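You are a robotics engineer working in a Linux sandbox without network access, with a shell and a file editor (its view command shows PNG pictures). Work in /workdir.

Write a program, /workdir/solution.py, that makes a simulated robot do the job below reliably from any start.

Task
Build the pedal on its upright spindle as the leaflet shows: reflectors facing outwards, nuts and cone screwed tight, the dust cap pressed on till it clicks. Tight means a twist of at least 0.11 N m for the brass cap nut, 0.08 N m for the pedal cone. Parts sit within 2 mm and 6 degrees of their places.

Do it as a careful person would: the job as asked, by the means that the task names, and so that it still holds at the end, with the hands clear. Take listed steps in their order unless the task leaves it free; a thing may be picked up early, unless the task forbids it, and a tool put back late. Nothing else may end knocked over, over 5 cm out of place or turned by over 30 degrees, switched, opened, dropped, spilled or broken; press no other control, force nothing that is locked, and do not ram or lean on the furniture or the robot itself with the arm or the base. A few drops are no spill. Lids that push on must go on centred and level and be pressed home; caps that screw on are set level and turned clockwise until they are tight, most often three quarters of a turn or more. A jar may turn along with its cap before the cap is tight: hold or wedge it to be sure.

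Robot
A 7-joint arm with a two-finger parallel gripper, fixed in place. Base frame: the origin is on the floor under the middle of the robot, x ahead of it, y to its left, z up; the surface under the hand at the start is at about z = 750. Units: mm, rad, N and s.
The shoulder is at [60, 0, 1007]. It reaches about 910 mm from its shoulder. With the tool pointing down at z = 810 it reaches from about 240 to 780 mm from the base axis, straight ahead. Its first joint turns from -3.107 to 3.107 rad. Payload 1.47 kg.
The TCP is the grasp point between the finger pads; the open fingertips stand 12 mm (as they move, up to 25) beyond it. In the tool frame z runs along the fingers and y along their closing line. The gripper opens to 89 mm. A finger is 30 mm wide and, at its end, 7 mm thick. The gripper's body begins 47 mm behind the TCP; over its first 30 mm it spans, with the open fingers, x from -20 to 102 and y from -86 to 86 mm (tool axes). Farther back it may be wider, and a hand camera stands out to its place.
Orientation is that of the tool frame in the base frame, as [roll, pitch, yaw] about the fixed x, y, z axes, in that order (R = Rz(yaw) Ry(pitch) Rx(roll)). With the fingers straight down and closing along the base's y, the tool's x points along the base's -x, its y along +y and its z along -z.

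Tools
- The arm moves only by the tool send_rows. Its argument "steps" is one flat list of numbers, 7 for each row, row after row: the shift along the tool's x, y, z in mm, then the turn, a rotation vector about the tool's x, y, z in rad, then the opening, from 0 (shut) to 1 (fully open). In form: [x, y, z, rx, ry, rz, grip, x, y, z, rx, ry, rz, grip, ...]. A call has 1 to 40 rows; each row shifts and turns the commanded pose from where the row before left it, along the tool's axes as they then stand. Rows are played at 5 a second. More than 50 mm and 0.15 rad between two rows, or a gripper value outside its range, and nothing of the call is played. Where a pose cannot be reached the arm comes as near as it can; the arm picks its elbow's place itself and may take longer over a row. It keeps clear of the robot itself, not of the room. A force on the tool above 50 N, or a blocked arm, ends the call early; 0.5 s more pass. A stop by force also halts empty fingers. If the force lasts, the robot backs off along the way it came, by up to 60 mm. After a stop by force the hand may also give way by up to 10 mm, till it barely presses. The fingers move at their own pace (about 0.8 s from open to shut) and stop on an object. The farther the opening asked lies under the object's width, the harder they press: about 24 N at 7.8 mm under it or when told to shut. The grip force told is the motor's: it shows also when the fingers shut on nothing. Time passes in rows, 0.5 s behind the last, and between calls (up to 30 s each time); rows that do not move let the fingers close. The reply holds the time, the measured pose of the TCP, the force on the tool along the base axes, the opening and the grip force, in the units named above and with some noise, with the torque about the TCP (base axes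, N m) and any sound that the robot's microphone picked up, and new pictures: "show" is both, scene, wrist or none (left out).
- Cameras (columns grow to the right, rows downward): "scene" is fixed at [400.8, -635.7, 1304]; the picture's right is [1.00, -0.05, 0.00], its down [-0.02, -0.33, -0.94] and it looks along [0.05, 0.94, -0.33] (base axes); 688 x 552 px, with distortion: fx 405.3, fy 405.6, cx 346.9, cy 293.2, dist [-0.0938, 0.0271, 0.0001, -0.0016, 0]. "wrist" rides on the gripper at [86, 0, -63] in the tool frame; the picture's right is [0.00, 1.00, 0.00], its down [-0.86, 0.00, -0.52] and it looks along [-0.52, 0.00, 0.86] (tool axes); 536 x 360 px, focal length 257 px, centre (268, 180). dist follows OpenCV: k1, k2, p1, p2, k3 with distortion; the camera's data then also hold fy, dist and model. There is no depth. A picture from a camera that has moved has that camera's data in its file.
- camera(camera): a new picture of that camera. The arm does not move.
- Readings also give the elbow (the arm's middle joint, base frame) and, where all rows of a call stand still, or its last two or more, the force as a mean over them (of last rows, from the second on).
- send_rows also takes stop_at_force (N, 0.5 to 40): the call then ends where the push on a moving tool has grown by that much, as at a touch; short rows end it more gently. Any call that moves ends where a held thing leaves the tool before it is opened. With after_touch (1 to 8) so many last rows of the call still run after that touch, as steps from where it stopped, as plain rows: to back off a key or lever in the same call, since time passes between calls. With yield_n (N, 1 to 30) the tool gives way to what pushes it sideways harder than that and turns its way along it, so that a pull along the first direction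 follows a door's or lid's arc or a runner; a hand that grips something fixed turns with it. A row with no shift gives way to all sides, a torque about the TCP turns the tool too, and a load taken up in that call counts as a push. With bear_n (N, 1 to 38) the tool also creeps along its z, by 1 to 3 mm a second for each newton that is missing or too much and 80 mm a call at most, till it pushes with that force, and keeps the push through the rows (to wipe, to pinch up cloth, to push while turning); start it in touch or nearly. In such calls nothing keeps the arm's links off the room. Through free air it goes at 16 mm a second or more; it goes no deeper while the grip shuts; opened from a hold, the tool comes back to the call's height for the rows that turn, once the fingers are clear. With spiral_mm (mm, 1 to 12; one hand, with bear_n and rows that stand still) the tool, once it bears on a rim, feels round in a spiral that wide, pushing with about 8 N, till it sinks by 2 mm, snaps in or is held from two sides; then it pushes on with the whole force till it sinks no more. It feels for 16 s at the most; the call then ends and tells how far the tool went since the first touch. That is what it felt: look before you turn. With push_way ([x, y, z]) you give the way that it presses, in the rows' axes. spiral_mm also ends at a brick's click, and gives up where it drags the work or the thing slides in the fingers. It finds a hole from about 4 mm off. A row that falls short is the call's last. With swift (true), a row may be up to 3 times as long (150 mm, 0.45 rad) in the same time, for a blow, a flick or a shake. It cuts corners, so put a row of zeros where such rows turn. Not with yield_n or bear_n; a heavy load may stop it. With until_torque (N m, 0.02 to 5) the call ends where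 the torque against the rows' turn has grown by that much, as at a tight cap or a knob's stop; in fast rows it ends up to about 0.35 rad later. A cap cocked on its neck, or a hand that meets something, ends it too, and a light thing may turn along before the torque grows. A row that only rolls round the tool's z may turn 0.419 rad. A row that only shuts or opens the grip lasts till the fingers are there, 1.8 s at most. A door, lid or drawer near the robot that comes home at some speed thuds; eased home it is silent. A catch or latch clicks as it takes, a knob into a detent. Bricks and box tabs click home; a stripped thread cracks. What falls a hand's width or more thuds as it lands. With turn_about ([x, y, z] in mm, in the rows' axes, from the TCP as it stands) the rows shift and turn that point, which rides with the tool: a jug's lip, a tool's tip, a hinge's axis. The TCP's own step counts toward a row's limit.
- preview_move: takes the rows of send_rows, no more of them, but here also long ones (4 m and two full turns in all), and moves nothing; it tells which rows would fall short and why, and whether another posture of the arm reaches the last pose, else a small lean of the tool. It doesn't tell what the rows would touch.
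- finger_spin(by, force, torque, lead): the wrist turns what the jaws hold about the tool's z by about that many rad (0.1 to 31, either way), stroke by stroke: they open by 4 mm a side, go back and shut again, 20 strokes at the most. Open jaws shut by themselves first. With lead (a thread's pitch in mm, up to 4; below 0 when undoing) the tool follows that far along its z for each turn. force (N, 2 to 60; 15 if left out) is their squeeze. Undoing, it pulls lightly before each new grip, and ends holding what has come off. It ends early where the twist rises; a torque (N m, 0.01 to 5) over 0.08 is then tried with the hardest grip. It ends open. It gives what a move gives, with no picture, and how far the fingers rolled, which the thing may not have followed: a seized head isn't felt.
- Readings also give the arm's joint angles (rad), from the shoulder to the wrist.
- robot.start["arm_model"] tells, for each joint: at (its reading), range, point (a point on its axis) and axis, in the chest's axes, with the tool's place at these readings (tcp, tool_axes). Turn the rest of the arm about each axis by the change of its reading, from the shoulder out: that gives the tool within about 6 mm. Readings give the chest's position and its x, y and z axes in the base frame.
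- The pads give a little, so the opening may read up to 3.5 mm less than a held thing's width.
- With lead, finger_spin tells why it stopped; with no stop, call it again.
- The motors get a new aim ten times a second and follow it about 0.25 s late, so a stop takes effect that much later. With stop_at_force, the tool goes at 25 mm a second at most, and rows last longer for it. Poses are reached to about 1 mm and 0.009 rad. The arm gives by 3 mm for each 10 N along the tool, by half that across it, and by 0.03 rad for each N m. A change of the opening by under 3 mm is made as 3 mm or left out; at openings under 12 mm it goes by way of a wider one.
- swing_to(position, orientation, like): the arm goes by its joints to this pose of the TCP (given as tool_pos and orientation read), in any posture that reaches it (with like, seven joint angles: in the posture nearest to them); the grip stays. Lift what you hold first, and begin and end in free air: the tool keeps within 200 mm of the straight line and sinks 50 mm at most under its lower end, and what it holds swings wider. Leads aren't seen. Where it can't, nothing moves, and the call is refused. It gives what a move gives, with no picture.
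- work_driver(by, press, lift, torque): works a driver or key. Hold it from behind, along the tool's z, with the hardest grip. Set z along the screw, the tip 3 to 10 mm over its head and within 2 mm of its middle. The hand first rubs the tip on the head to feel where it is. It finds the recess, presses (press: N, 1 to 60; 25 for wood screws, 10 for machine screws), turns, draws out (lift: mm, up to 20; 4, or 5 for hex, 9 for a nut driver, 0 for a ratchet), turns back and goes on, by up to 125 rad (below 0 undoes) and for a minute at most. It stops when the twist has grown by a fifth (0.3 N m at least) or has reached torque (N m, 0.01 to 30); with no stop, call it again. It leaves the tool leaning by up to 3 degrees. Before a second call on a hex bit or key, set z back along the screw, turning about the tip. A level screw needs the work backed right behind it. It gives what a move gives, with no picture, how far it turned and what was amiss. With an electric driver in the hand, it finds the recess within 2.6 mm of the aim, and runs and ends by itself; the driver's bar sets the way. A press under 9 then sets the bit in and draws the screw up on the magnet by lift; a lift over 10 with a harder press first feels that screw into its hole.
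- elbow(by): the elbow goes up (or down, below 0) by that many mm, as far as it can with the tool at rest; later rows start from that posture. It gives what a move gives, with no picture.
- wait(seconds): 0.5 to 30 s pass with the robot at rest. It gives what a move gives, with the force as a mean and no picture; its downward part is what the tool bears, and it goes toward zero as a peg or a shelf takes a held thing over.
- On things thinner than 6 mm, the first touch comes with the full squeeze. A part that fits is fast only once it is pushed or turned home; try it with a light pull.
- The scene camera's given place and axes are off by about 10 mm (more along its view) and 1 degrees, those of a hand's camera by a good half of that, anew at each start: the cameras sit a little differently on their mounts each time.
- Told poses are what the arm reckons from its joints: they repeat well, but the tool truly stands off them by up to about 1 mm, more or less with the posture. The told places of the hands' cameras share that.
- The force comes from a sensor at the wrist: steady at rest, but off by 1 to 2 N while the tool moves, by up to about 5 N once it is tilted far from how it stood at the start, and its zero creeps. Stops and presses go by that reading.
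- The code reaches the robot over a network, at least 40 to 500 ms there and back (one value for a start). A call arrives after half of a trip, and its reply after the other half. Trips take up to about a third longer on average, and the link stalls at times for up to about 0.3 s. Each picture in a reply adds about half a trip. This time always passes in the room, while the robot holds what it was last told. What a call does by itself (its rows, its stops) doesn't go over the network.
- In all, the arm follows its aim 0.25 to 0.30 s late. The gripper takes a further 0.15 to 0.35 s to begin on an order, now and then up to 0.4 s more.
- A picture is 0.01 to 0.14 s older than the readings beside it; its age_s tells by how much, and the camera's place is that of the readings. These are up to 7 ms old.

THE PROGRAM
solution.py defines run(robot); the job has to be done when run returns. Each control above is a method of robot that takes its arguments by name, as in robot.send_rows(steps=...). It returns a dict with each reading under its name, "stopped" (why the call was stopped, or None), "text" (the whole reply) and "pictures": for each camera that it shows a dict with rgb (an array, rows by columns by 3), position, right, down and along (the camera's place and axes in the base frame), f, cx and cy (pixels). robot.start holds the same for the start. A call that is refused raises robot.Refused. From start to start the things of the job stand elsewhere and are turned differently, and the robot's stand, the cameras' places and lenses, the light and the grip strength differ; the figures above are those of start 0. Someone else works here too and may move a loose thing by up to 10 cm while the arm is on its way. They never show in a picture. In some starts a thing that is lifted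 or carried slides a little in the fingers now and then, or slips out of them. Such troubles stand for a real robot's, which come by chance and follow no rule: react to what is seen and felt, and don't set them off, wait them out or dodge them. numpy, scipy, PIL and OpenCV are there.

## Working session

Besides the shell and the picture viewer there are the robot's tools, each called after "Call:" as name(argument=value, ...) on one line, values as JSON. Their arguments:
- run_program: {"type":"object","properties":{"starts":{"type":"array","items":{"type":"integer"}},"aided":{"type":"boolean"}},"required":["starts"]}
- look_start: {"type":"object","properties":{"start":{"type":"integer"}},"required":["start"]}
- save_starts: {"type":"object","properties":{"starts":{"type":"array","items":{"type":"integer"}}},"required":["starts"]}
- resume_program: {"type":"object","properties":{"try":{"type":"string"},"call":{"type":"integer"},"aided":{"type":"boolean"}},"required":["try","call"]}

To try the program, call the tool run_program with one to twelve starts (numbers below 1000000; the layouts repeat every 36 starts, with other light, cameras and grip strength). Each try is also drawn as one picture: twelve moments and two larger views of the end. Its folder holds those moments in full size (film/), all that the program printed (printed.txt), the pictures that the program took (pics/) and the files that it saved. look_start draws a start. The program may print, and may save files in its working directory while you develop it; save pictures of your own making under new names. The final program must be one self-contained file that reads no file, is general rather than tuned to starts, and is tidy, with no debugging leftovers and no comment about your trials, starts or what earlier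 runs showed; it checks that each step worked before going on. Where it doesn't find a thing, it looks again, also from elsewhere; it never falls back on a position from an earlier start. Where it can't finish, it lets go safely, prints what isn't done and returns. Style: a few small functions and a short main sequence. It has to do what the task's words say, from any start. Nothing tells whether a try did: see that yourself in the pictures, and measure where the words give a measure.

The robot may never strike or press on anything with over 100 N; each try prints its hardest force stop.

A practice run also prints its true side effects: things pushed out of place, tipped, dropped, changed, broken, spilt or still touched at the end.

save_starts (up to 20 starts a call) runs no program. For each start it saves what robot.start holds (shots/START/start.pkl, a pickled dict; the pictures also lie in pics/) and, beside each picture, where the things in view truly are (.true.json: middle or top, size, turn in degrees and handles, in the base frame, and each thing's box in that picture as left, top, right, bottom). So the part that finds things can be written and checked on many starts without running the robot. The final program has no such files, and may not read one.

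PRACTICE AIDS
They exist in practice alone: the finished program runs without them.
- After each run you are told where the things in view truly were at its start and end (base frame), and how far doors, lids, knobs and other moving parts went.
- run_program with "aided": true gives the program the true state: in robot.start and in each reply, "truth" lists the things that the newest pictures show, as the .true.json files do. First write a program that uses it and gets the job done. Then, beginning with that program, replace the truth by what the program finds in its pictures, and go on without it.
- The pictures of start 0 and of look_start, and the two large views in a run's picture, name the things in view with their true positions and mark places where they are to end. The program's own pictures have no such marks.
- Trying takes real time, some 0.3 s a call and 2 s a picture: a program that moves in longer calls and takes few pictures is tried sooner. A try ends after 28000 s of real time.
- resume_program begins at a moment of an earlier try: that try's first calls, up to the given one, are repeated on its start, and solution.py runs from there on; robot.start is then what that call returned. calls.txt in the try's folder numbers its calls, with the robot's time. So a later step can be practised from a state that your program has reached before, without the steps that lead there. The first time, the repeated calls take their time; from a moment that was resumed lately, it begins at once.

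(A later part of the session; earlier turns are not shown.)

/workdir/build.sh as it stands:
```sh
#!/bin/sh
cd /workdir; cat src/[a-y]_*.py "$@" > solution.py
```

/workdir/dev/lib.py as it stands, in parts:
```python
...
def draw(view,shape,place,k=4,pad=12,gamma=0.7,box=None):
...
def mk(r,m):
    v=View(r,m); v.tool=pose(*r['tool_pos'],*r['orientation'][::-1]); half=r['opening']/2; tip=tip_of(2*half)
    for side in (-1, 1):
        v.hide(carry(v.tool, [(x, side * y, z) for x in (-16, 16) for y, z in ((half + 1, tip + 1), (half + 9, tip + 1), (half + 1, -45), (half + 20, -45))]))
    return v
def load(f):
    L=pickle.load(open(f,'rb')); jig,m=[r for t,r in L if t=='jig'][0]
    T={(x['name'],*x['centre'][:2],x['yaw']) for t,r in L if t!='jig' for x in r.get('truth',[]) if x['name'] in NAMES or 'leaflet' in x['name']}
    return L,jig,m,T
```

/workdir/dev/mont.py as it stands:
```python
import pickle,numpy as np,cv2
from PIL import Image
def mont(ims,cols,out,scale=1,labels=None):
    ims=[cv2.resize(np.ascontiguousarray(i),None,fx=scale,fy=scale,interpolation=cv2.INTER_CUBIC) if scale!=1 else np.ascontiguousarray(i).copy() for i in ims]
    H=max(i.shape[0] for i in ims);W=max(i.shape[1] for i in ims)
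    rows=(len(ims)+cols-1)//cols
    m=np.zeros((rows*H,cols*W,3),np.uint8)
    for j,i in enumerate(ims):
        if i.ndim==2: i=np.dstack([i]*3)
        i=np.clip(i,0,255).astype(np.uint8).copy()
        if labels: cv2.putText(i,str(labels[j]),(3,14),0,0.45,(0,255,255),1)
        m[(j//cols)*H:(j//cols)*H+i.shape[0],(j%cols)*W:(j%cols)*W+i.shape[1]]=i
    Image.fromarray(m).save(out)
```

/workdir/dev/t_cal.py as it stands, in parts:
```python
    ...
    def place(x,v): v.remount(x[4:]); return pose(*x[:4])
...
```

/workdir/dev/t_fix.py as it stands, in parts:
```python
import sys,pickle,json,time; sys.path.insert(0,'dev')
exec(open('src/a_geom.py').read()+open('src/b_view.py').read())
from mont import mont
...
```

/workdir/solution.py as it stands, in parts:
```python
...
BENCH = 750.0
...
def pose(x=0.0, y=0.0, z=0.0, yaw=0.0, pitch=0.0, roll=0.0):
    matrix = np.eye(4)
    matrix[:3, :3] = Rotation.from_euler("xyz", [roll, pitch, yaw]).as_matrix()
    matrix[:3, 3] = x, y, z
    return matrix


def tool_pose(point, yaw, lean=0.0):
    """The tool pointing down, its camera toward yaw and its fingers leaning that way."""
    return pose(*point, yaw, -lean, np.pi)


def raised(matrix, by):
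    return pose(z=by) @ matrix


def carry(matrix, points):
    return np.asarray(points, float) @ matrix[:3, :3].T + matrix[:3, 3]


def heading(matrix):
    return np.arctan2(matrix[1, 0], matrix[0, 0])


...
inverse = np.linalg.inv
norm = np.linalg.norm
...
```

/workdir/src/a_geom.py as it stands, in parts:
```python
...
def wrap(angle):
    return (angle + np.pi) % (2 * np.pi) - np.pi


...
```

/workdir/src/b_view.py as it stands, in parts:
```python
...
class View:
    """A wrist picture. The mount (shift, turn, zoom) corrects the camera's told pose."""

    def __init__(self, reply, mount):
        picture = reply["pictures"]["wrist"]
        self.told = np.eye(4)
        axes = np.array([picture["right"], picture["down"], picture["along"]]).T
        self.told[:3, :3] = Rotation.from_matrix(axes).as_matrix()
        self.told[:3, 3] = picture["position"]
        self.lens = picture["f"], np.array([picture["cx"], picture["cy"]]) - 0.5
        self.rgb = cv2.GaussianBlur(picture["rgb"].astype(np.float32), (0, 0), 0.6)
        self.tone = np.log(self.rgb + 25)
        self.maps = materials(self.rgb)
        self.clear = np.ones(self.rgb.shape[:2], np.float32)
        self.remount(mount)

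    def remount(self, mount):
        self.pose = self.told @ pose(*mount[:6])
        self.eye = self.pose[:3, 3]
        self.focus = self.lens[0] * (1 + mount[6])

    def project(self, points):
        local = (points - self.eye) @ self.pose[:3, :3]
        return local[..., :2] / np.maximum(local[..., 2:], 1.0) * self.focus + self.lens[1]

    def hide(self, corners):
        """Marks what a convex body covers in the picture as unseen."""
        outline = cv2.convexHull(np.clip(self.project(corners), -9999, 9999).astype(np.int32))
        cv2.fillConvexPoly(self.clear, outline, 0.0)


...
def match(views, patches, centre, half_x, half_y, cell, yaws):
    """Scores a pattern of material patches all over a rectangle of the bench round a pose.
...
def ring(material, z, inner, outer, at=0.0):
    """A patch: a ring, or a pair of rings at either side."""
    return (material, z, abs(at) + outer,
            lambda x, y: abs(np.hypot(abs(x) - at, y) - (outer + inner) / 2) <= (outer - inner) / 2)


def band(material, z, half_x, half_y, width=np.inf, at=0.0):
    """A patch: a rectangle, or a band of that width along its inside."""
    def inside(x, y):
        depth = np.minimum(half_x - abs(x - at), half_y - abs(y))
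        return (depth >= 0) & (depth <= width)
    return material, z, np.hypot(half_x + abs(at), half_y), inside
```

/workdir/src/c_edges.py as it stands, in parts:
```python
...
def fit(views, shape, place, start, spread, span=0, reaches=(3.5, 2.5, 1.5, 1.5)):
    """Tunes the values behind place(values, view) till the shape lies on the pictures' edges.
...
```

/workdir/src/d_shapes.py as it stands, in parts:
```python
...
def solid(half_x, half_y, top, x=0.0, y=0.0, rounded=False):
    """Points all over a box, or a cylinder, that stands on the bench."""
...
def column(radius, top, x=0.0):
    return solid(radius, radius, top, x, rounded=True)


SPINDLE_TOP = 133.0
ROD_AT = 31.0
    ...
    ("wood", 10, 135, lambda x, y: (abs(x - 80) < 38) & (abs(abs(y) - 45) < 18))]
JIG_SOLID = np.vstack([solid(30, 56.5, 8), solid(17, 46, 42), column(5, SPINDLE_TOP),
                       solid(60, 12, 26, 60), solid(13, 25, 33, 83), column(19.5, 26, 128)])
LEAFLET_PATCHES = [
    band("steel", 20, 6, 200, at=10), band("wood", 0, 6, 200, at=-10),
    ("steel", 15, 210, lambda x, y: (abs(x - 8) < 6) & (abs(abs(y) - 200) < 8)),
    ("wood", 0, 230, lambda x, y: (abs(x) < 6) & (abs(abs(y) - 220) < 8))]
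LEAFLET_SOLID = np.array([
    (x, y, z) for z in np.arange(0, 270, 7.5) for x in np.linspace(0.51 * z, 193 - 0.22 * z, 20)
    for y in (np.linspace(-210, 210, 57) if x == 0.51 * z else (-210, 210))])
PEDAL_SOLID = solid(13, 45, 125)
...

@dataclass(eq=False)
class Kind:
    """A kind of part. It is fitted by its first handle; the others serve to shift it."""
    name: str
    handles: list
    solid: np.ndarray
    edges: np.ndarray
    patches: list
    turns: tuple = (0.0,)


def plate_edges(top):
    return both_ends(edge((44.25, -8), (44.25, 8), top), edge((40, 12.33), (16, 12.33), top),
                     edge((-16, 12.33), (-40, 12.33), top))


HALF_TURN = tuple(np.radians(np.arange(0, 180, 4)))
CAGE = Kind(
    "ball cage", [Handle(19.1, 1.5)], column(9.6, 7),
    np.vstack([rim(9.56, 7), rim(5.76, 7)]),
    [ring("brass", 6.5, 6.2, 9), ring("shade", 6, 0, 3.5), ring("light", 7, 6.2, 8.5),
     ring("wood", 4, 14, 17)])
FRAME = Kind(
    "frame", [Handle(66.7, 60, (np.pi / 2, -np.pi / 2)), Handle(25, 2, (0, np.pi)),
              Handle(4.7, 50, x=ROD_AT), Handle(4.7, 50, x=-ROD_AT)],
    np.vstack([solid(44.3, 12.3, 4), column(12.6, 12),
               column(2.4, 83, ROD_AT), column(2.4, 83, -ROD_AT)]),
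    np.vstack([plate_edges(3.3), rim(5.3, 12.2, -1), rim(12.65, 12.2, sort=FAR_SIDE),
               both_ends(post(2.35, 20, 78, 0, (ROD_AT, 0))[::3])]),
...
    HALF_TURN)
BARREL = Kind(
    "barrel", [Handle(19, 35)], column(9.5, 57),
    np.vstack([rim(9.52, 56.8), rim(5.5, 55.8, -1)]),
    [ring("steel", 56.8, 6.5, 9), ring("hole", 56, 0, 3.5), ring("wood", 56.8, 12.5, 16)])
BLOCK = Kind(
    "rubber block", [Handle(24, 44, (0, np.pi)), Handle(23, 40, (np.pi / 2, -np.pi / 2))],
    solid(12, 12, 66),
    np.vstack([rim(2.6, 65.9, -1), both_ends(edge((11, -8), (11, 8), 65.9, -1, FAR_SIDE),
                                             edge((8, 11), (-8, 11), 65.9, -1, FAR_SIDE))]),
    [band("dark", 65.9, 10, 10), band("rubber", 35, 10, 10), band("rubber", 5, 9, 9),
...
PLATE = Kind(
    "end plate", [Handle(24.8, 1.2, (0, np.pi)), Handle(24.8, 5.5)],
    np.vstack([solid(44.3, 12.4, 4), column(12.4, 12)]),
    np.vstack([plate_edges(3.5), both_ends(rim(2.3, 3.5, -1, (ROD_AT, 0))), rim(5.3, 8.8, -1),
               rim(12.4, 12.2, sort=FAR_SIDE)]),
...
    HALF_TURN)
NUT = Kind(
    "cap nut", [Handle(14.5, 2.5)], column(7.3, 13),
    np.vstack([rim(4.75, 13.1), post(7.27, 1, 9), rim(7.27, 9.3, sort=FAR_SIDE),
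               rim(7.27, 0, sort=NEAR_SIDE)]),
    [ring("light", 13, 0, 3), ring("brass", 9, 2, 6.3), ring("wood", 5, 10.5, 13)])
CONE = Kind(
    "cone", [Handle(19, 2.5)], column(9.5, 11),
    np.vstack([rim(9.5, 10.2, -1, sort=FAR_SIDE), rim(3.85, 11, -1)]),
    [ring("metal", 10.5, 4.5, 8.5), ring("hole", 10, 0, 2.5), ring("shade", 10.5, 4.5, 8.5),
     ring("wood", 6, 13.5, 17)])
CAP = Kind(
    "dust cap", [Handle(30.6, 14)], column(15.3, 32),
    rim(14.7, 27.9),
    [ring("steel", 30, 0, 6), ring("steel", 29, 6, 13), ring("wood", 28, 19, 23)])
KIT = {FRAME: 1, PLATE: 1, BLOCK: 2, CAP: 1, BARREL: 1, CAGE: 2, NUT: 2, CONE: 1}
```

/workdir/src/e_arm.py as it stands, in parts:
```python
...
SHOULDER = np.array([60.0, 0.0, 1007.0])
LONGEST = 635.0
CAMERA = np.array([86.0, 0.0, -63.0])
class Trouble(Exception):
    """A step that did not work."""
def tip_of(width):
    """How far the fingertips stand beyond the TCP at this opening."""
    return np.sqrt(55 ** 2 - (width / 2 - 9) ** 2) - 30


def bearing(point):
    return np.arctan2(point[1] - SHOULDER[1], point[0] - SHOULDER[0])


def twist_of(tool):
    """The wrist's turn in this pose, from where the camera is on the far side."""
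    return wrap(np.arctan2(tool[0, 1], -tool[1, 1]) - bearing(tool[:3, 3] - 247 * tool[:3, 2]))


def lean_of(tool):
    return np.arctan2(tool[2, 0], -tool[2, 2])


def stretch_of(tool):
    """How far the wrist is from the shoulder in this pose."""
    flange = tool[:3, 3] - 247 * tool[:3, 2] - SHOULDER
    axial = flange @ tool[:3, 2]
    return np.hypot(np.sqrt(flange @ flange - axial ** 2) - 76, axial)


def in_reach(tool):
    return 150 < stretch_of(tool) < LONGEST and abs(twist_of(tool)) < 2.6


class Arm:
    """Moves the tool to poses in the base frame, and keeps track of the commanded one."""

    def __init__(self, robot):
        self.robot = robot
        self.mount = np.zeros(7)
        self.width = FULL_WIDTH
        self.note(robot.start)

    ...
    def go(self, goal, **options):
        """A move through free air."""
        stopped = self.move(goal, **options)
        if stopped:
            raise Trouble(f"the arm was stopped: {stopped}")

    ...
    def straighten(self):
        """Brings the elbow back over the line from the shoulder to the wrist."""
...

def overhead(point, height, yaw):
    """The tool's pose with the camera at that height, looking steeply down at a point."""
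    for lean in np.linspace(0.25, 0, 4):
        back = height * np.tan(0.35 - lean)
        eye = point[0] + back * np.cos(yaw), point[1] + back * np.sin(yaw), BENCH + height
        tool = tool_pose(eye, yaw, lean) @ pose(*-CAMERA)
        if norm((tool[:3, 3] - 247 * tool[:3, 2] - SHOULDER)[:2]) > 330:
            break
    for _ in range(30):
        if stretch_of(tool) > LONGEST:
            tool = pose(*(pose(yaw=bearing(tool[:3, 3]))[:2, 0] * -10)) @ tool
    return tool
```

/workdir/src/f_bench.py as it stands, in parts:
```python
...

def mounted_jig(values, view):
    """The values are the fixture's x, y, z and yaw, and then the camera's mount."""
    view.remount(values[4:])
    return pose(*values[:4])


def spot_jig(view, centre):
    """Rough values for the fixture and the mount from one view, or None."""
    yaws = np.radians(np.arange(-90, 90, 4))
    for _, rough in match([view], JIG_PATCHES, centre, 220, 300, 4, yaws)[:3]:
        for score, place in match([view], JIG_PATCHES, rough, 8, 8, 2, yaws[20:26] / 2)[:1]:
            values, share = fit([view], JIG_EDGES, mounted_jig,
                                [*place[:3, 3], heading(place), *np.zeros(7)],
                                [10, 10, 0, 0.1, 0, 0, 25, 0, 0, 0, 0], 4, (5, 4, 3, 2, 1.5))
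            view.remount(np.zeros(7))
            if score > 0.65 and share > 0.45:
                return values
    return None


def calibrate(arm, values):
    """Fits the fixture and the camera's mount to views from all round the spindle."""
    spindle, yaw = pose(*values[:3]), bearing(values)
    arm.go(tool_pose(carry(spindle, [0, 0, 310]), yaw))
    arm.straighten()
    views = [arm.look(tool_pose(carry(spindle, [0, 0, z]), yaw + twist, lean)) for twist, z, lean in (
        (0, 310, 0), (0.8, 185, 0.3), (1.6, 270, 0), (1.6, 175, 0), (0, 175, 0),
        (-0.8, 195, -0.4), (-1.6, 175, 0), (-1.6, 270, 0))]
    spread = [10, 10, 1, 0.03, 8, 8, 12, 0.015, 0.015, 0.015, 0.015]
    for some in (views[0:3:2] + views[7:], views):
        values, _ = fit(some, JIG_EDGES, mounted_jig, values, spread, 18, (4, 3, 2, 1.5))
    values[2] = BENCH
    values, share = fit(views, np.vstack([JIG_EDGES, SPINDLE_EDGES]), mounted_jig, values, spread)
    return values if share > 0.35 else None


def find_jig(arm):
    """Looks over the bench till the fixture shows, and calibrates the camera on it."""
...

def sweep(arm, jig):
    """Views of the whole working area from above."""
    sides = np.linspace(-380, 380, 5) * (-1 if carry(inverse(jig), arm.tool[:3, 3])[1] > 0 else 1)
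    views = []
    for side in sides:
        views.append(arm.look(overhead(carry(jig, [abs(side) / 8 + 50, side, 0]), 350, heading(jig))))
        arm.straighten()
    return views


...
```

```bash
cd /workdir && python3 - <<'E'
s=open('src/b_view.py').read()
s=s.replace("The mount (shift, turn, zoom) corrects","The mount (a shift and a turn) corrects")
s=s.replace('''        self.lens = picture["f"], np.array([picture["cx"], picture["cy"]]) - 0.5
''','''        self.focus = picture["f"]
        self.centre = np.array([picture["cx"], picture["cy"]]) - 0.5
''')
s=s.replace("        self.focus = self.lens[0] * (1 + mount[6])\n","").replace("self.lens[1]","self.centre")
open('src/b_view.py','w').write(s)
s=open('src/d_shapes.py').read()
s=s.replace('''    [band("metal", 4, 42, 10), band("wood", 2, 52, 20, 4), ring("metal", 60, 0, 2, ROD_AT),
     ring("metal", 78, 0, 2, ROD_AT)],
    HALF_TURN)''','''    BAR_PATCHES, HALF_TURN)''')
s=s.replace('''    [band("metal", 4, 42, 10), band("wood", 2, 52, 20, 4), ring("wood", 78, 0, 2, ROD_AT)],
    HALF_TURN)''','''    BAR_PATCHES, HALF_TURN)''')
s=s.replace('''CAGE = Kind(''','''BAR_PATCHES = [band("metal", 4, 19, 10, at=23), band("metal", 4, 19, 10, at=-23),
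               ("wood", 2, 50, lambda x, y: (abs(x) < 44) & (abs(y - 19) < 3)),
               ("wood", 2, 50, lambda x, y: (abs(x) < 44) & (abs(y + 19) < 3)),
               ("wood", 2, 56, lambda x, y: (abs(abs(x) - 51) < 3) & (abs(y) < 12))]
CAGE = Kind(''')
s=s.replace('''JIG_SOLID = np.vstack([solid(30, 56.5, 8), solid(17, 46, 42), column(5, SPINDLE_TOP),
                       solid(60, 12, 26, 60), solid(13, 25, 33, 83), column(19.5, 26, 128)])''','''JIG_SOLIDS = [solid(30, 56.5, 8), solid(17, 46, 42), column(5, SPINDLE_TOP),
              solid(60, 12, 26, 60), solid(13, 25, 33, 83), column(19.5, 26, 128)]''')
open('src/d_shapes.py','w').write(s)

s=open('src/e_arm.py').read()
s=s.replace("np.zeros(7)","np.zeros(6)").replace("LONGEST = 635.0","LONGEST = 640.0")
a=s.index('def overhead')
s=s[:a].rstrip()+'\n'
s=s.replace('''class Arm:''','''def within_reach(tool):
    """The pose, drawn toward the robot as far as it takes to be reached."""
    for _ in range(60):
        if stretch_of(tool) > LONGEST:
            tool = pose(*(pose(yaw=bearing(tool[:3, 3]))[:2, 0] * -5)) @ tool
    return tool


def overhead(point, height, yaw):
    """The tool's pose with the camera at that height, looking steeply down at a point."""
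    for lean in (0.25, 0.1, 0, 0.45, 0.65):
        back = height * np.tan(0.35 - lean)
        eye = point[0] + back * np.cos(yaw), point[1] + back * np.sin(yaw), BENCH + height
        tool = tool_pose(eye, yaw, lean) @ pose(*-CAMERA)
        cramped = norm((tool[:3, 3] - 247 * tool[:3, 2] - SHOULDER)[:2]) < 330
        if in_reach(tool) and not (cramped and lean in (0.25, 0.1)):
            break
    return within_reach(tool)


def clearance(tool, width, points):
    """The least distance from the hand, with its fingers that far apart, to these points."""
    half, tip = width / 2, tip_of(width)
    boxes = np.array([
        (-15, 15, half, half + 7, tip - 8, tip), (-15, 15, half, half + 14, tip - 48, tip - 8),
        (-12, 12, half, half + 32, tip - 58, tip - 45), (-10, 10, 0, half + 48, -90, min(tip - 58, -47)),
        (-10, 10, half, half + 48, -50, tip - 58), (-25, 25, 0, 52, -80, -47),
        (-40, 40, 0, 52, -330, -80), (30, 104, 0, 16, -120, -58), (-58, -30, 0, 18, -118, -78)])
    local = carry(inverse(tool), points)
    local = local[norm(local[:, :2], axis=1) < 135, None]
    local[..., 1] = abs(local[..., 1])
    gaps = np.maximum(np.maximum(boxes[:, ::2] - local, local - boxes[:, 1::2]), 0)
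    return norm(gaps, axis=2).min(initial=30)


class Arm:''')
open('src/e_arm.py','w').write(s)

s=open('src/f_bench.py').read()
s=s.replace("np.zeros(7)","np.zeros(6)").replace("25, 0, 0, 0, 0]","25, 0, 0, 0]").replace("0.015, 0.015, 0.015, 0.015]","0.015, 0.015, 0.015]")
a=s.index('def sweep')
s=s[:a]+'''@dataclass(eq=False)
class Part:
    kind: Kind
    place: np.ndarray


def overlap(part, other):
    """Whether two parts would stand in each other."""
    if norm((part.place - other.place)[:2, 3]) > 100:
        return False
    plans = [carry(p.place, p.kind.solid[p.kind.solid[:, 2] < 1])[:, :2] for p in (part, other)]
    return norm(plans[0][:, None] - plans[1], axis=2).min() < 3


class Bench:
    """What is known of the fixture, the leaflet and the loose parts, and the ways between them."""

    def __init__(self, arm):
        self.arm = arm
        self.jig = find_jig(arm)
        self.leaflet = None
        self.wanted = dict(KIT)
        self.parts = []

    def obstacles(self):
        jig = [*JIG_SOLIDS, PEDAL_SOLID] if self.wanted[FRAME] == 0 else JIG_SOLIDS
        return np.vstack([carry(self.jig, np.vstack(jig)), carry(self.leaflet, LEAFLET_SOLID),
                          *(carry(part.place, part.kind.solid) for part in self.parts)])

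    def in_lane(self, tool):
        """The pose, drawn back to where the hand can turn freely in front of the leaflet."""
        excess = max(carry(inverse(self.jig), tool[:3, 3])[0] - LANE, 0)
        high = tool[2, 3] > BENCH + 295
        return within_reach(tool if high else pose(*-excess * self.jig[:3, 0]) @ tool)

    def travel(self, goal):
        """Goes from one pose above the work to another, keeping clear of the leaflet."""
        arm = self.arm
        for stop in (self.in_lane(arm.aim), self.in_lane(goal), goal):
            if not np.allclose(stop, arm.aim, atol=0.02):
                arm.go(stop)
                if np.allclose(stop, self.in_lane(goal)):
                    arm.straighten()

    def look(self, goal):
        self.travel(goal)
        return self.masked(self.arm.look(goal))

    def masked(self, view):
        """The view without what the fixture and the leaflet cover in it."""
        for body in JIG_SOLIDS + [PEDAL_SOLID] * (self.wanted[FRAME] == 0):
            view.hide(carry(self.jig, body))
        if self.leaflet is not None:
            view.hide(carry(self.leaflet, LEAFLET_SOLID))
        return view

    def sweep(self):
        """Views of the whole working area from above."""
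        side = -1 if carry(inverse(self.jig), self.arm.tool[:3, 3])[1] > 0 else 1
        spots = [(200, -340, 420), (40, -380, 350), (50, -190, 350), (50, 0, 350), (50, 190, 350),
                 (40, 380, 350), (200, 340, 420)]
        return [self.look(overhead(carry(self.jig, [x, side * y, 0]), height, heading(self.jig)))
                for x, y, height in spots]

    def find_leaflet(self, views):
        yaws = np.radians(np.arange(-9, 10))
        found = match(views, LEAFLET_PATCHES, self.jig @ pose(155), 60, 200, 3, yaws)
        if not found or found[0][0] < 0.6:
            raise Trouble("the leaflet was not found")
        self.leaflet = found[0][1]

    def close_views(self, place):
        """Two views of a spot on the bench, from opposite sides."""
        above = place[0, 3], place[1, 3], BENCH + HOVER + 25
        for lean in (0, 0.2, 0.4, 0.6):
            upright = pose(*above, bearing(above), -lean)
            if stretch_of(upright @ pose(roll=np.pi)) < LONGEST + 20:
                break
        twists = (1.55, -1.55) if twist_of(self.arm.tool) > 0 else (-1.55, 1.55)
        return [self.look(self.in_lane(upright @ pose(yaw=twist, roll=np.pi))) for twist in twists]
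'''
s=s.replace('''def mounted_jig''','''HOVER = 150.0
LANE = 110.0


def mounted_jig''')
open('src/f_bench.py','w').write(s)
E
cat > src/g_hand.py <<'E'


# ---------------------------------------------------------------- taking and setting down

@dataclass
class Grasp:
    tool: np.ndarray
    handle: Handle
    opening: float


def grasp_pose(part, handle, yaw, lean):
    """A leaning hand grips with the low corner of its fingers."""
    spot = carry(part.place, [handle.x, 0, handle.z])
    inset = 14 * np.sign(lean)
    return tool_pose(spot, heading(part.place) + yaw, lean) @ pose(inset, 0, -tip_of(handle.width))


def plan_grasp(bench, part, handles, leans):
    """The grasp that keeps best clear of everything, or None."""
    points = bench.obstacles()
    points = points[norm((points - part.place[:3, 3])[:, :2], axis=1) < 330]
    best, best_merit = None, -np.inf
    for rank, handle in enumerate(handles):
        for yaw, lean in ((yaw, lean) for yaw in handle.yaws for lean in leans):
            tool = grasp_pose(part, handle, yaw, lean)
            if not (in_reach(tool) and in_reach(raised(tool, 90))):
                continue
            hover = within_reach(raised(tool, HOVER))
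            for gap in (7, 4):
                opening = handle.width + 2 * gap
                room = min(clearance(tool, opening, points), gap - 1)
                merit = room - 0.5 * abs(twist_of(tool)) - 3 * abs(lean) - 0.7 * rank
                if room > 2.5 and merit > best_merit and all(
                        clearance(hover + share * (bench.in_lane(hover) - hover), opening, points) > 8
                        for share in (0, 0.3, 0.6)):
                    best, best_merit = Grasp(tool, handle, opening), merit
    return best
E
cat > dev/run_x.py <<'E'

import pickle
LOG=[]
TAG=['find']
_look=Arm.look
def look(self,goal=None):
    v=_look(self,goal); LOG.append((TAG[0],dict(self.reply))); return v
Arm.look=look
NAMES={'pedal ball cage':CAGE,'pedal frame':FRAME,'pedal barrel':BARREL,'rubber pedal block':BLOCK,'pedal end plate':PLATE,'brass cap nut':NUT,'pedal cone':CONE,'pedal dust cap':CAP}
def run(robot):
    np.set_printoptions(precision=2,suppress=True,linewidth=150)
    arm=Arm(robot)
    try:
        b=Bench(arm); LOG.append(('jig',(b.jig,arm.mount)))
        TAG[0]='survey'
        b.find_leaflet(b.sweep())
        T={(x['name'],*x['centre'][:2],x['yaw']) for t,r in LOG if t!='jig' for x in r['truth'] if x['name'] in NAMES}
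        b.parts=[Part(NAMES[n],pose(x,y,BENCH,np.radians(a))) for n,x,y,a in sorted(T,key=lambda t:bearing(t[1:3]))]
        for p in b.parts:
            TAG[0]=('near',p.kind.name,p.place)
            b.close_views(p.place)
            g=plan_grasp(b,p,p.kind.handles[:1],[0])
            if g is None: g=plan_grasp(b,p,p.kind.handles,[0,.3,.45,.6,.75,.9]); print(p.kind.name,'relay',g and (g.handle.width,round(lean_of(g.tool),2),round(twist_of(g.tool),2),g.opening))
        print(len(b.parts),max(abs(r['joint angles'][2]) for t,r in LOG if t!='jig'))
    finally:
        pickle.dump(LOG,open('log.pkl','wb'))
E
./build.sh dev/run_x.py; python3 -c "exec(open('solution.py').read())"
```

```text
(no output)
```

Call:
run_program(starts=[146,159,161,179], aided=true)

```text
start 146: the program ran to its end; ended at 194 s after 106 calls; force stops 0; side effects: none; picture: runs/016_start146/film.png
truly, at the start (base frame, mm): pedal ball cage middle [419.0, 311.0, 753.0], turned 28.0 degrees; pedal frame middle [345.0, 386.0, 791.0], turned -4.0 degrees; pedal barrel middle [598.0, 155.0, 778.0], turned 89.0 degrees; rubber pedal block middle [438.0, 376.0, 783.0], turned -164.0 degrees; rubber pedal block middle [553.0, 285.0, 783.0], turned -178.0 degrees; pedal end plate middle [695.0, 148.0, 756.0], turned 143.0 degrees; pedal ball cage middle [592.0, 323.0, 753.0], turned -123.0 degrees; brass cap nut middle [667.0, 36.0, 756.0], turned 120.0 degrees; brass cap nut middle [717.0, 67.0, 756.0], turned -32.0 degrees; pedal cone middle [751.0, -64.0, 755.0], turned 15.0 degrees; pedal dust cap middle [626.0, 221.0, 766.0], turned -31.0 degrees; pedal leaflet middle [734.0, 377.0, 883.0], turned -48.0 degrees
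truly, at the end (base frame, mm): pedal ball cage middle [419.0, 311.0, 753.0], turned 28.0 degrees; pedal frame middle [345.0, 386.0, 791.0], turned -4.0 degrees; pedal barrel middle [598.0, 155.0, 778.0], turned 89.0 degrees; rubber pedal block middle [438.0, 376.0, 783.0], turned -164.0 degrees; rubber pedal block middle [553.0, 285.0, 783.0], turned -178.0 degrees; pedal end plate middle [695.0, 148.0, 756.0], turned 143.0 degrees; pedal ball cage middle [592.0, 323.0, 753.0], turned -123.0 degrees; brass cap nut middle [667.0, 36.0, 756.0], turned 120.0 degrees; brass cap nut middle [717.0, 67.0, 756.0], turned -32.0 degrees; pedal cone middle [751.0, -64.0, 755.0], turned 15.0 degrees; pedal dust cap middle [626.0, 221.0, 766.0], turned -31.0 degrees; pedal leaflet middle [734.0, 377.0, 883.0], turned -48.0 degrees
rubber block relay (23, np.float64(0.0), np.float64(1.08), 37)
ball cage relay None
11 0.457

start 159: the program ran to its end; ended at 197 s after 107 calls; force stops 0; side effects: none; picture: runs/016_start159/film.png
truly, at the start (base frame, mm): pedal ball cage middle [165.0, 572.0, 753.0], turned 170.0 degrees; pedal frame middle [544.0, 390.0, 791.0], turned -150.0 degrees; pedal barrel middle [359.0, 627.0, 778.0], turned 153.0 degrees; rubber pedal block middle [361.0, 498.0, 783.0], turned -5.0 degrees; rubber pedal block middle [291.0, 472.0, 783.0], turned 89.0 degrees; pedal end plate middle [449.0, 259.0, 756.0], turned 131.0 degrees; pedal ball cage middle [482.0, 339.0, 753.0], turned -9.0 degrees; brass cap nut middle [713.0, 455.0, 756.0], turned -38.0 degrees; brass cap nut middle [468.0, 508.0, 756.0], turned 165.0 degrees; pedal cone middle [578.0, 351.0, 755.0], turned -62.0 degrees; pedal dust cap middle [586.0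, 237.0, 766.0], turned -105.0 degrees
truly, at the end (base frame, mm): pedal ball cage middle [165.0, 572.0, 753.0], turned 170.0 degrees; pedal frame middle [544.0, 390.0, 791.0], turned -150.0 degrees; pedal barrel middle [359.0, 627.0, 778.0], turned 153.0 degrees; rubber pedal block middle [361.0, 498.0, 783.0], turned -5.0 degrees; rubber pedal block middle [291.0, 472.0, 783.0], turned 89.0 degrees; pedal ball cage middle [482.0, 339.0, 753.0], turned -9.0 degrees; brass cap nut middle [713.0, 455.0, 756.0], turned -38.0 degrees; brass cap nut middle [468.0, 508.0, 756.0], turned 165.0 degrees; pedal leaflet middle [574.0, 666.0, 883.0], turned -40.0 degrees
cap nut relay (14.5, np.float64(0.75), np.float64(0.38), 28.5)
11 0.267

start 161: the program ran to its end; ended at 183 s after 104 calls; force stops 0; side effects: none; picture: runs/016_start161/film.png
truly, at the start (base frame, mm): pedal ball cage middle [489.0, 150.0, 753.0], turned -13.0 degrees; pedal frame middle [468.0, -90.0, 791.0], turned -94.0 degrees; pedal barrel middle [622.0, -90.0, 778.0], turned 135.0 degrees; rubber pedal block middle [525.0, 6.0, 783.0], turned -144.0 degrees; rubber pedal block middle [548.0, -50.0, 783.0], turned 161.0 degrees; pedal end plate middle [767.0, -430.0, 756.0], turned 118.0 degrees; pedal ball cage middle [452.0, -273.0, 753.0], turned -84.0 degrees; brass cap nut middle [475.0, -2.0, 756.0], turned -14.0 degrees; brass cap nut middle [613.0, -168.0, 756.0], turned 138.0 degrees; pedal cone middle [495.0, -381.0, 755.0], turned -80.0 degrees; pedal dust cap middle [517.0, -226.0, 766.0], turned -28.0 degrees
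truly, at the end (base frame, mm): pedal ball cage middle [489.0, 150.0, 753.0], turned -13.0 degrees; pedal frame middle [468.0, -90.0, 791.0], turned -94.0 degrees; pedal barrel middle [622.0, -90.0, 778.0], turned 135.0 degrees; rubber pedal block middle [525.0, 6.0, 783.0], turned -144.0 degrees; rubber pedal block middle [548.0, -50.0, 783.0], turned 161.0 degrees; pedal end plate middle [767.0, -430.0, 756.0], turned 118.0 degrees; pedal ball cage middle [452.0, -273.0, 753.0], turned -84.0 degrees; brass cap nut middle [475.0, -2.0, 756.0], turned -14.0 degrees; pedal dust cap middle [517.0, -226.0, 766.0], turned -28.0 degrees; pedal leaflet middle [785.0, -96.0, 883.0], turned -91.0 degrees
end plate relay (24.8, np.float64(0.6), np.float64(-0.33), 38.8)
cap nut relay (14.5, np.float64(0.3), np.float64(-1.6), 28.5)
11 0.257

start 179: the program ran to its end; ended at 230 s after 109 calls; force stops 0; side effects: none; picture: runs/016_start179/film.png
truly, at the start (base frame, mm): pedal ball cage middle [379.0, 273.0, 753.0], turned -77.0 degrees; pedal frame middle [213.0, 542.0, 791.0], turned -8.0 degrees; pedal barrel middle [563.0, 389.0, 778.0], turned -165.0 degrees; rubber pedal block middle [356.0, 492.0, 783.0], turned -128.0 degrees; rubber pedal block middle [285.0, 370.0, 783.0], turned -5.0 degrees; pedal end plate middle [908.0, 22.0, 756.0], turned 43.0 degrees; pedal ball cage middle [682.0, 195.0, 753.0], turned 141.0 degrees; brass cap nut middle [448.0, 250.0, 756.0], turned 36.0 degrees; brass cap nut middle [448.0, 190.0, 756.0], turned -124.0 degrees; pedal cone middle [833.0, 114.0, 755.0], turned -147.0 degrees; pedal dust cap middle [766.0, 148.0, 766.0], turned -120.0 degrees; pedal leaflet middle [741.0, 442.0, 883.0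], turned -47.0 degrees
truly, at the end (base frame, mm): pedal ball cage middle [379.0, 273.0, 753.0], turned -77.0 degrees; pedal frame middle [213.0, 542.0, 791.0], turned -8.0 degrees; pedal barrel middle [563.0, 389.0, 778.0], turned -165.0 degrees; rubber pedal block middle [356.0, 492.0, 783.0], turned -128.0 degrees; rubber pedal block middle [285.0, 370.0, 783.0], turned -5.0 degrees; pedal end plate middle [908.0, 22.0, 756.0], turned 43.0 degrees; pedal dust cap middle [766.0, 148.0, 766.0], turned -120.0 degrees
end plate relay (24.8, np.float64(0.75), np.float64(0.58), 38.8)
cone relay (19, np.float64(0.45), np.float64(-0.11), 33)
dust cap relay (30.6, np.float64(0.3), np.float64(0.06), 44.6)
11 0.37
```

```bash
cd /workdir && cat > dev/t_near.py <<'E'
exec(open('dev/lib.py').read())
np.set_printoptions(precision=1)
K={k.name:k for k in KIT}
class B: pass
ims=[]
for f in sorted(glob.glob(sys.argv[1])):
    L,jig,m,T=load(f); print(f)
    b=Bench.__new__(Bench); b.jig=jig; b.wanted=dict(KIT); b.leaflet=None
    b.find_leaflet([b.masked(mk(r,m)) for t,r in L if t=='survey'])
    N=[(t,r) for t,r in L if t[0]=='near']
    for (t,r),(t2,r2) in zip(N[::2],N[1::2]):
        V=[b.masked(mk(x,m)) for x in (r,r2)]; k0=K[t[1]]; out=[]
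        for k in KIT:
            F=match(V,k.patches,pose(*t[2][:3,3]),12,12,1,k.turns)
            if not F: continue
            s,p=F[0]
            x,q=fit(V,k.edges,lambda v,_:pose(*v),[*p[:3,3],heading(p)],[2,2,1,.05*(len(k.turns)>1)],0,(2.5,2,1.5,1.5))
            if k is k0: own=f'{k.name:12} {s:.2f} {q:.2f} {x[:3]-t[2][:3,3]} {np.degrees(wrap(4*(x[3]-heading(t[2])))/4)*(len(k.turns)>1):.1f}'; ims.append((k.name,[draw(v,k.edges,pose(*x),4 if k not in(FRAME,PLATE) else 2,8) for v in V]))
            else: out.append((s*q,f'{k.name} {s:.2f} {q:.2f}'))
        print('  ',own,'|',[o[1] for o in sorted(out)[::-1][:2]])
pickle.dump(ims,open('/tmp/ims.pkl','wb'))
E
python3 dev/t_near.py 'runs/016*/log.pkl'
```

```text
runs/016_start146/log.pkl
   cone         0.97 0.53 [ 0.3  0.1 -0.8] -0.0 | []
   cap nut      1.00 0.81 [-0.3 -0.  -0. ] -0.0 | ['ball cage 0.62 0.20']
   cap nut      1.00 0.76 [ 0.4  0.1 -0.2] 0.0 | ['ball cage 0.65 0.28']
   end plate    0.99 0.94 [-0.2  0.1  0.4] 0.3 | ['frame 0.99 0.59', 'cone 0.39 0.38']
   barrel       0.99 0.98 [-0.2  0.2 -0.8] 0.0 | ['cone 0.45 0.12', 'end plate 0.44 0.12']
   dust cap     1.00 0.97 [ 0.1  0.6 -0.3] 0.0 | ['barrel 0.44 0.19', 'end plate 0.56 0.13']
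   rubber block 0.92 0.58 [1.1 0.  0.2] 13.3 | ['cone 0.81 0.24', 'end plate 0.63 0.14']
   ball cage    0.99 0.97 [ 0.2  0.3 -0.2] 0.0 | ['cap nut 0.72 0.22']
   ball cage    0.98 0.94 [ 0.1 -0.  -0.5] -0.0 | ['cap nut 0.69 0.37']
   rubber block 0.93 0.83 [ 0.2  0.3 -0.5] 5.4 | ['cone 0.83 0.19', 'end plate 0.73 0.14']
   frame        0.96 0.85 [-0.2  0.1 -0.4] -0.2 | ['end plate 0.96 0.77', 'dust cap 0.72 0.28']
runs/016_start159/log.pkl
   dust cap     1.00 0.97 [-0.1  0.6 -0.8] 0.0 | ['cone 0.46 0.09', 'frame 0.51 0.07']
   end plate    0.99 0.93 [ 0.   0.9 -0.7] -0.1 | ['frame 0.99 0.58', 'dust cap 0.81 0.30']
   cone         1.00 0.78 [-0.4  0.1 -0.9] -0.0 | ['barrel 0.43 0.26', 'frame 0.56 0.13']
   cap nut      1.00 0.86 [-0.6  1.  -0.5] 0.0 | ['ball cage 0.59 0.21']
   ball cage    0.99 0.95 [-0.1  1.  -0.9] 0.0 | ['cap nut 0.69 0.49']
   frame        0.91 0.85 [-0.7  0.3 -0.6] -0.0 | ['end plate 0.91 0.83', 'barrel 0.70 0.43']
   cap nut      1.00 0.81 [-0.8  0.7 -0. ] 0.0 | ['ball cage 0.61 0.15']
   rubber block 0.92 0.57 [-1.   0.5 -0.3] -15.8 | ['cone 0.74 0.19', 'end plate 0.68 0.13']
   rubber block 0.92 0.45 [-0.8  0.6 -0.8] -21.2 | ['cone 0.79 0.19', 'frame 0.73 0.14']
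   barrel       0.98 0.91 [ 0.   0.5 -1. ] 0.0 | ['cone 0.45 0.14', 'frame 0.36 0.11']
   ball cage    0.95 0.95 [-0.8  0.4 -1.3] 0.0 | ['cap nut 0.63 0.38']
runs/016_start161/log.pkl
   cone         0.99 0.71 [ 1.3 -0.4 -1. ] -0.0 | []
   ball cage    0.99 0.97 [ 1.2 -0.5 -0.9] -0.0 | ['cap nut 0.68 0.47']
   end plate    0.98 0.97 [ 2.1 -1.2  0.9] -0.3 | ['frame 0.98 0.60', 'dust cap 0.72 0.18']
   dust cap     1.00 0.99 [ 1.5  0.2 -1.3] 0.0 | ['end plate 0.51 0.18', 'frame 0.51 0.12']
   cap nut      0.97 0.80 [ 1.1  1.  -1. ] 0.0 | ['ball cage 0.60 0.18']
   frame        0.98 0.77 [ 1.3 -0.5 -1. ] -0.2 | ['end plate 0.98 0.74', 'dust cap 0.79 0.14']
   barrel       0.96 0.88 [ 1.2 -0.3  0.1] -0.0 | ['cone 0.50 0.19', 'end plate 0.46 0.11']
   rubber block 0.91 0.26 [ 1.6 -2.9  0.1] -2.9 | ['cone 0.86 0.31', 'end plate 0.62 0.19']
   cap nut      0.98 0.76 [ 1.7  0.8 -1.2] 0.0 | ['ball cage 0.63 0.16']
   rubber block 0.90 0.54 [ 1.6  1.2 -1.4] -19.2 | ['cone 0.80 0.27', 'frame 0.70 0.14']
   ball cage    0.96 0.95 [ 0.8  0.5 -0.7] 0.0 | ['cap nut 0.65 0.26']
runs/016_start179/log.pkl
   end plate    1.00 0.84 [-0.8 -0.1  1.1] 0.1 | ['frame 1.00 0.59', 'dust cap 0.91 0.14']
   cone         1.00 0.80 [-0.6 -0.5  0.1] -0.0 | []
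   dust cap     1.00 0.95 [-0.5 -0.4  0.7] 0.0 | ['end plate 0.55 0.10', 'frame 0.55 0.08']
   ball cage    1.00 0.92 [-0.7  0.2 -0.1] 0.0 | ['cap nut 0.71 0.21']
   cap nut      1.00 0.76 [-0.4  0.5  0.2] 0.0 | ['ball cage 0.62 0.18']
   cap nut      1.00 0.75 [-1.  -0.3 -0.2] -0.0 | ['ball cage 0.64 0.15']
   barrel       1.00 0.90 [ 0.1 -0.2 -1. ] -0.0 | ['cone 0.55 0.21', 'end plate 0.45 0.16']
   ball cage    0.99 0.84 [-0.2  0.1  0.3] -0.0 | ['cap nut 0.71 0.32']
   rubber block 0.92 0.53 [-0.7  0.3 -0.2] -15.9 | ['cone 0.74 0.27', 'end plate 0.69 0.10']
   rubber block 0.95 0.91 [-0.5  0.6 -0.8] -0.2 | ['end plate 0.76 0.24', 'frame 0.76 0.21']
   frame        0.97 0.89 [-0.3 -0.   0.1] 0.6 | ['end plate 0.97 0.79', 'dust cap 0.77 0.15']
```

```bash
cd /workdir && python3 - <<'E'
exec(open('dev/lib.py').read())
I=pickle.load(open('/tmp/ims.pkl','rb'))
sel=[i for n,ii in I if n=='rubber block' for i in ii]+[i for n,ii in I if n=='cone' for i in ii]+[i for n,ii in I if n=='cap nut' for i in ii][:8]
mont([cv2.resize(i,(200,200)) for i in sel],8,'pics/a.png')
E
```

```text
(no output)
```

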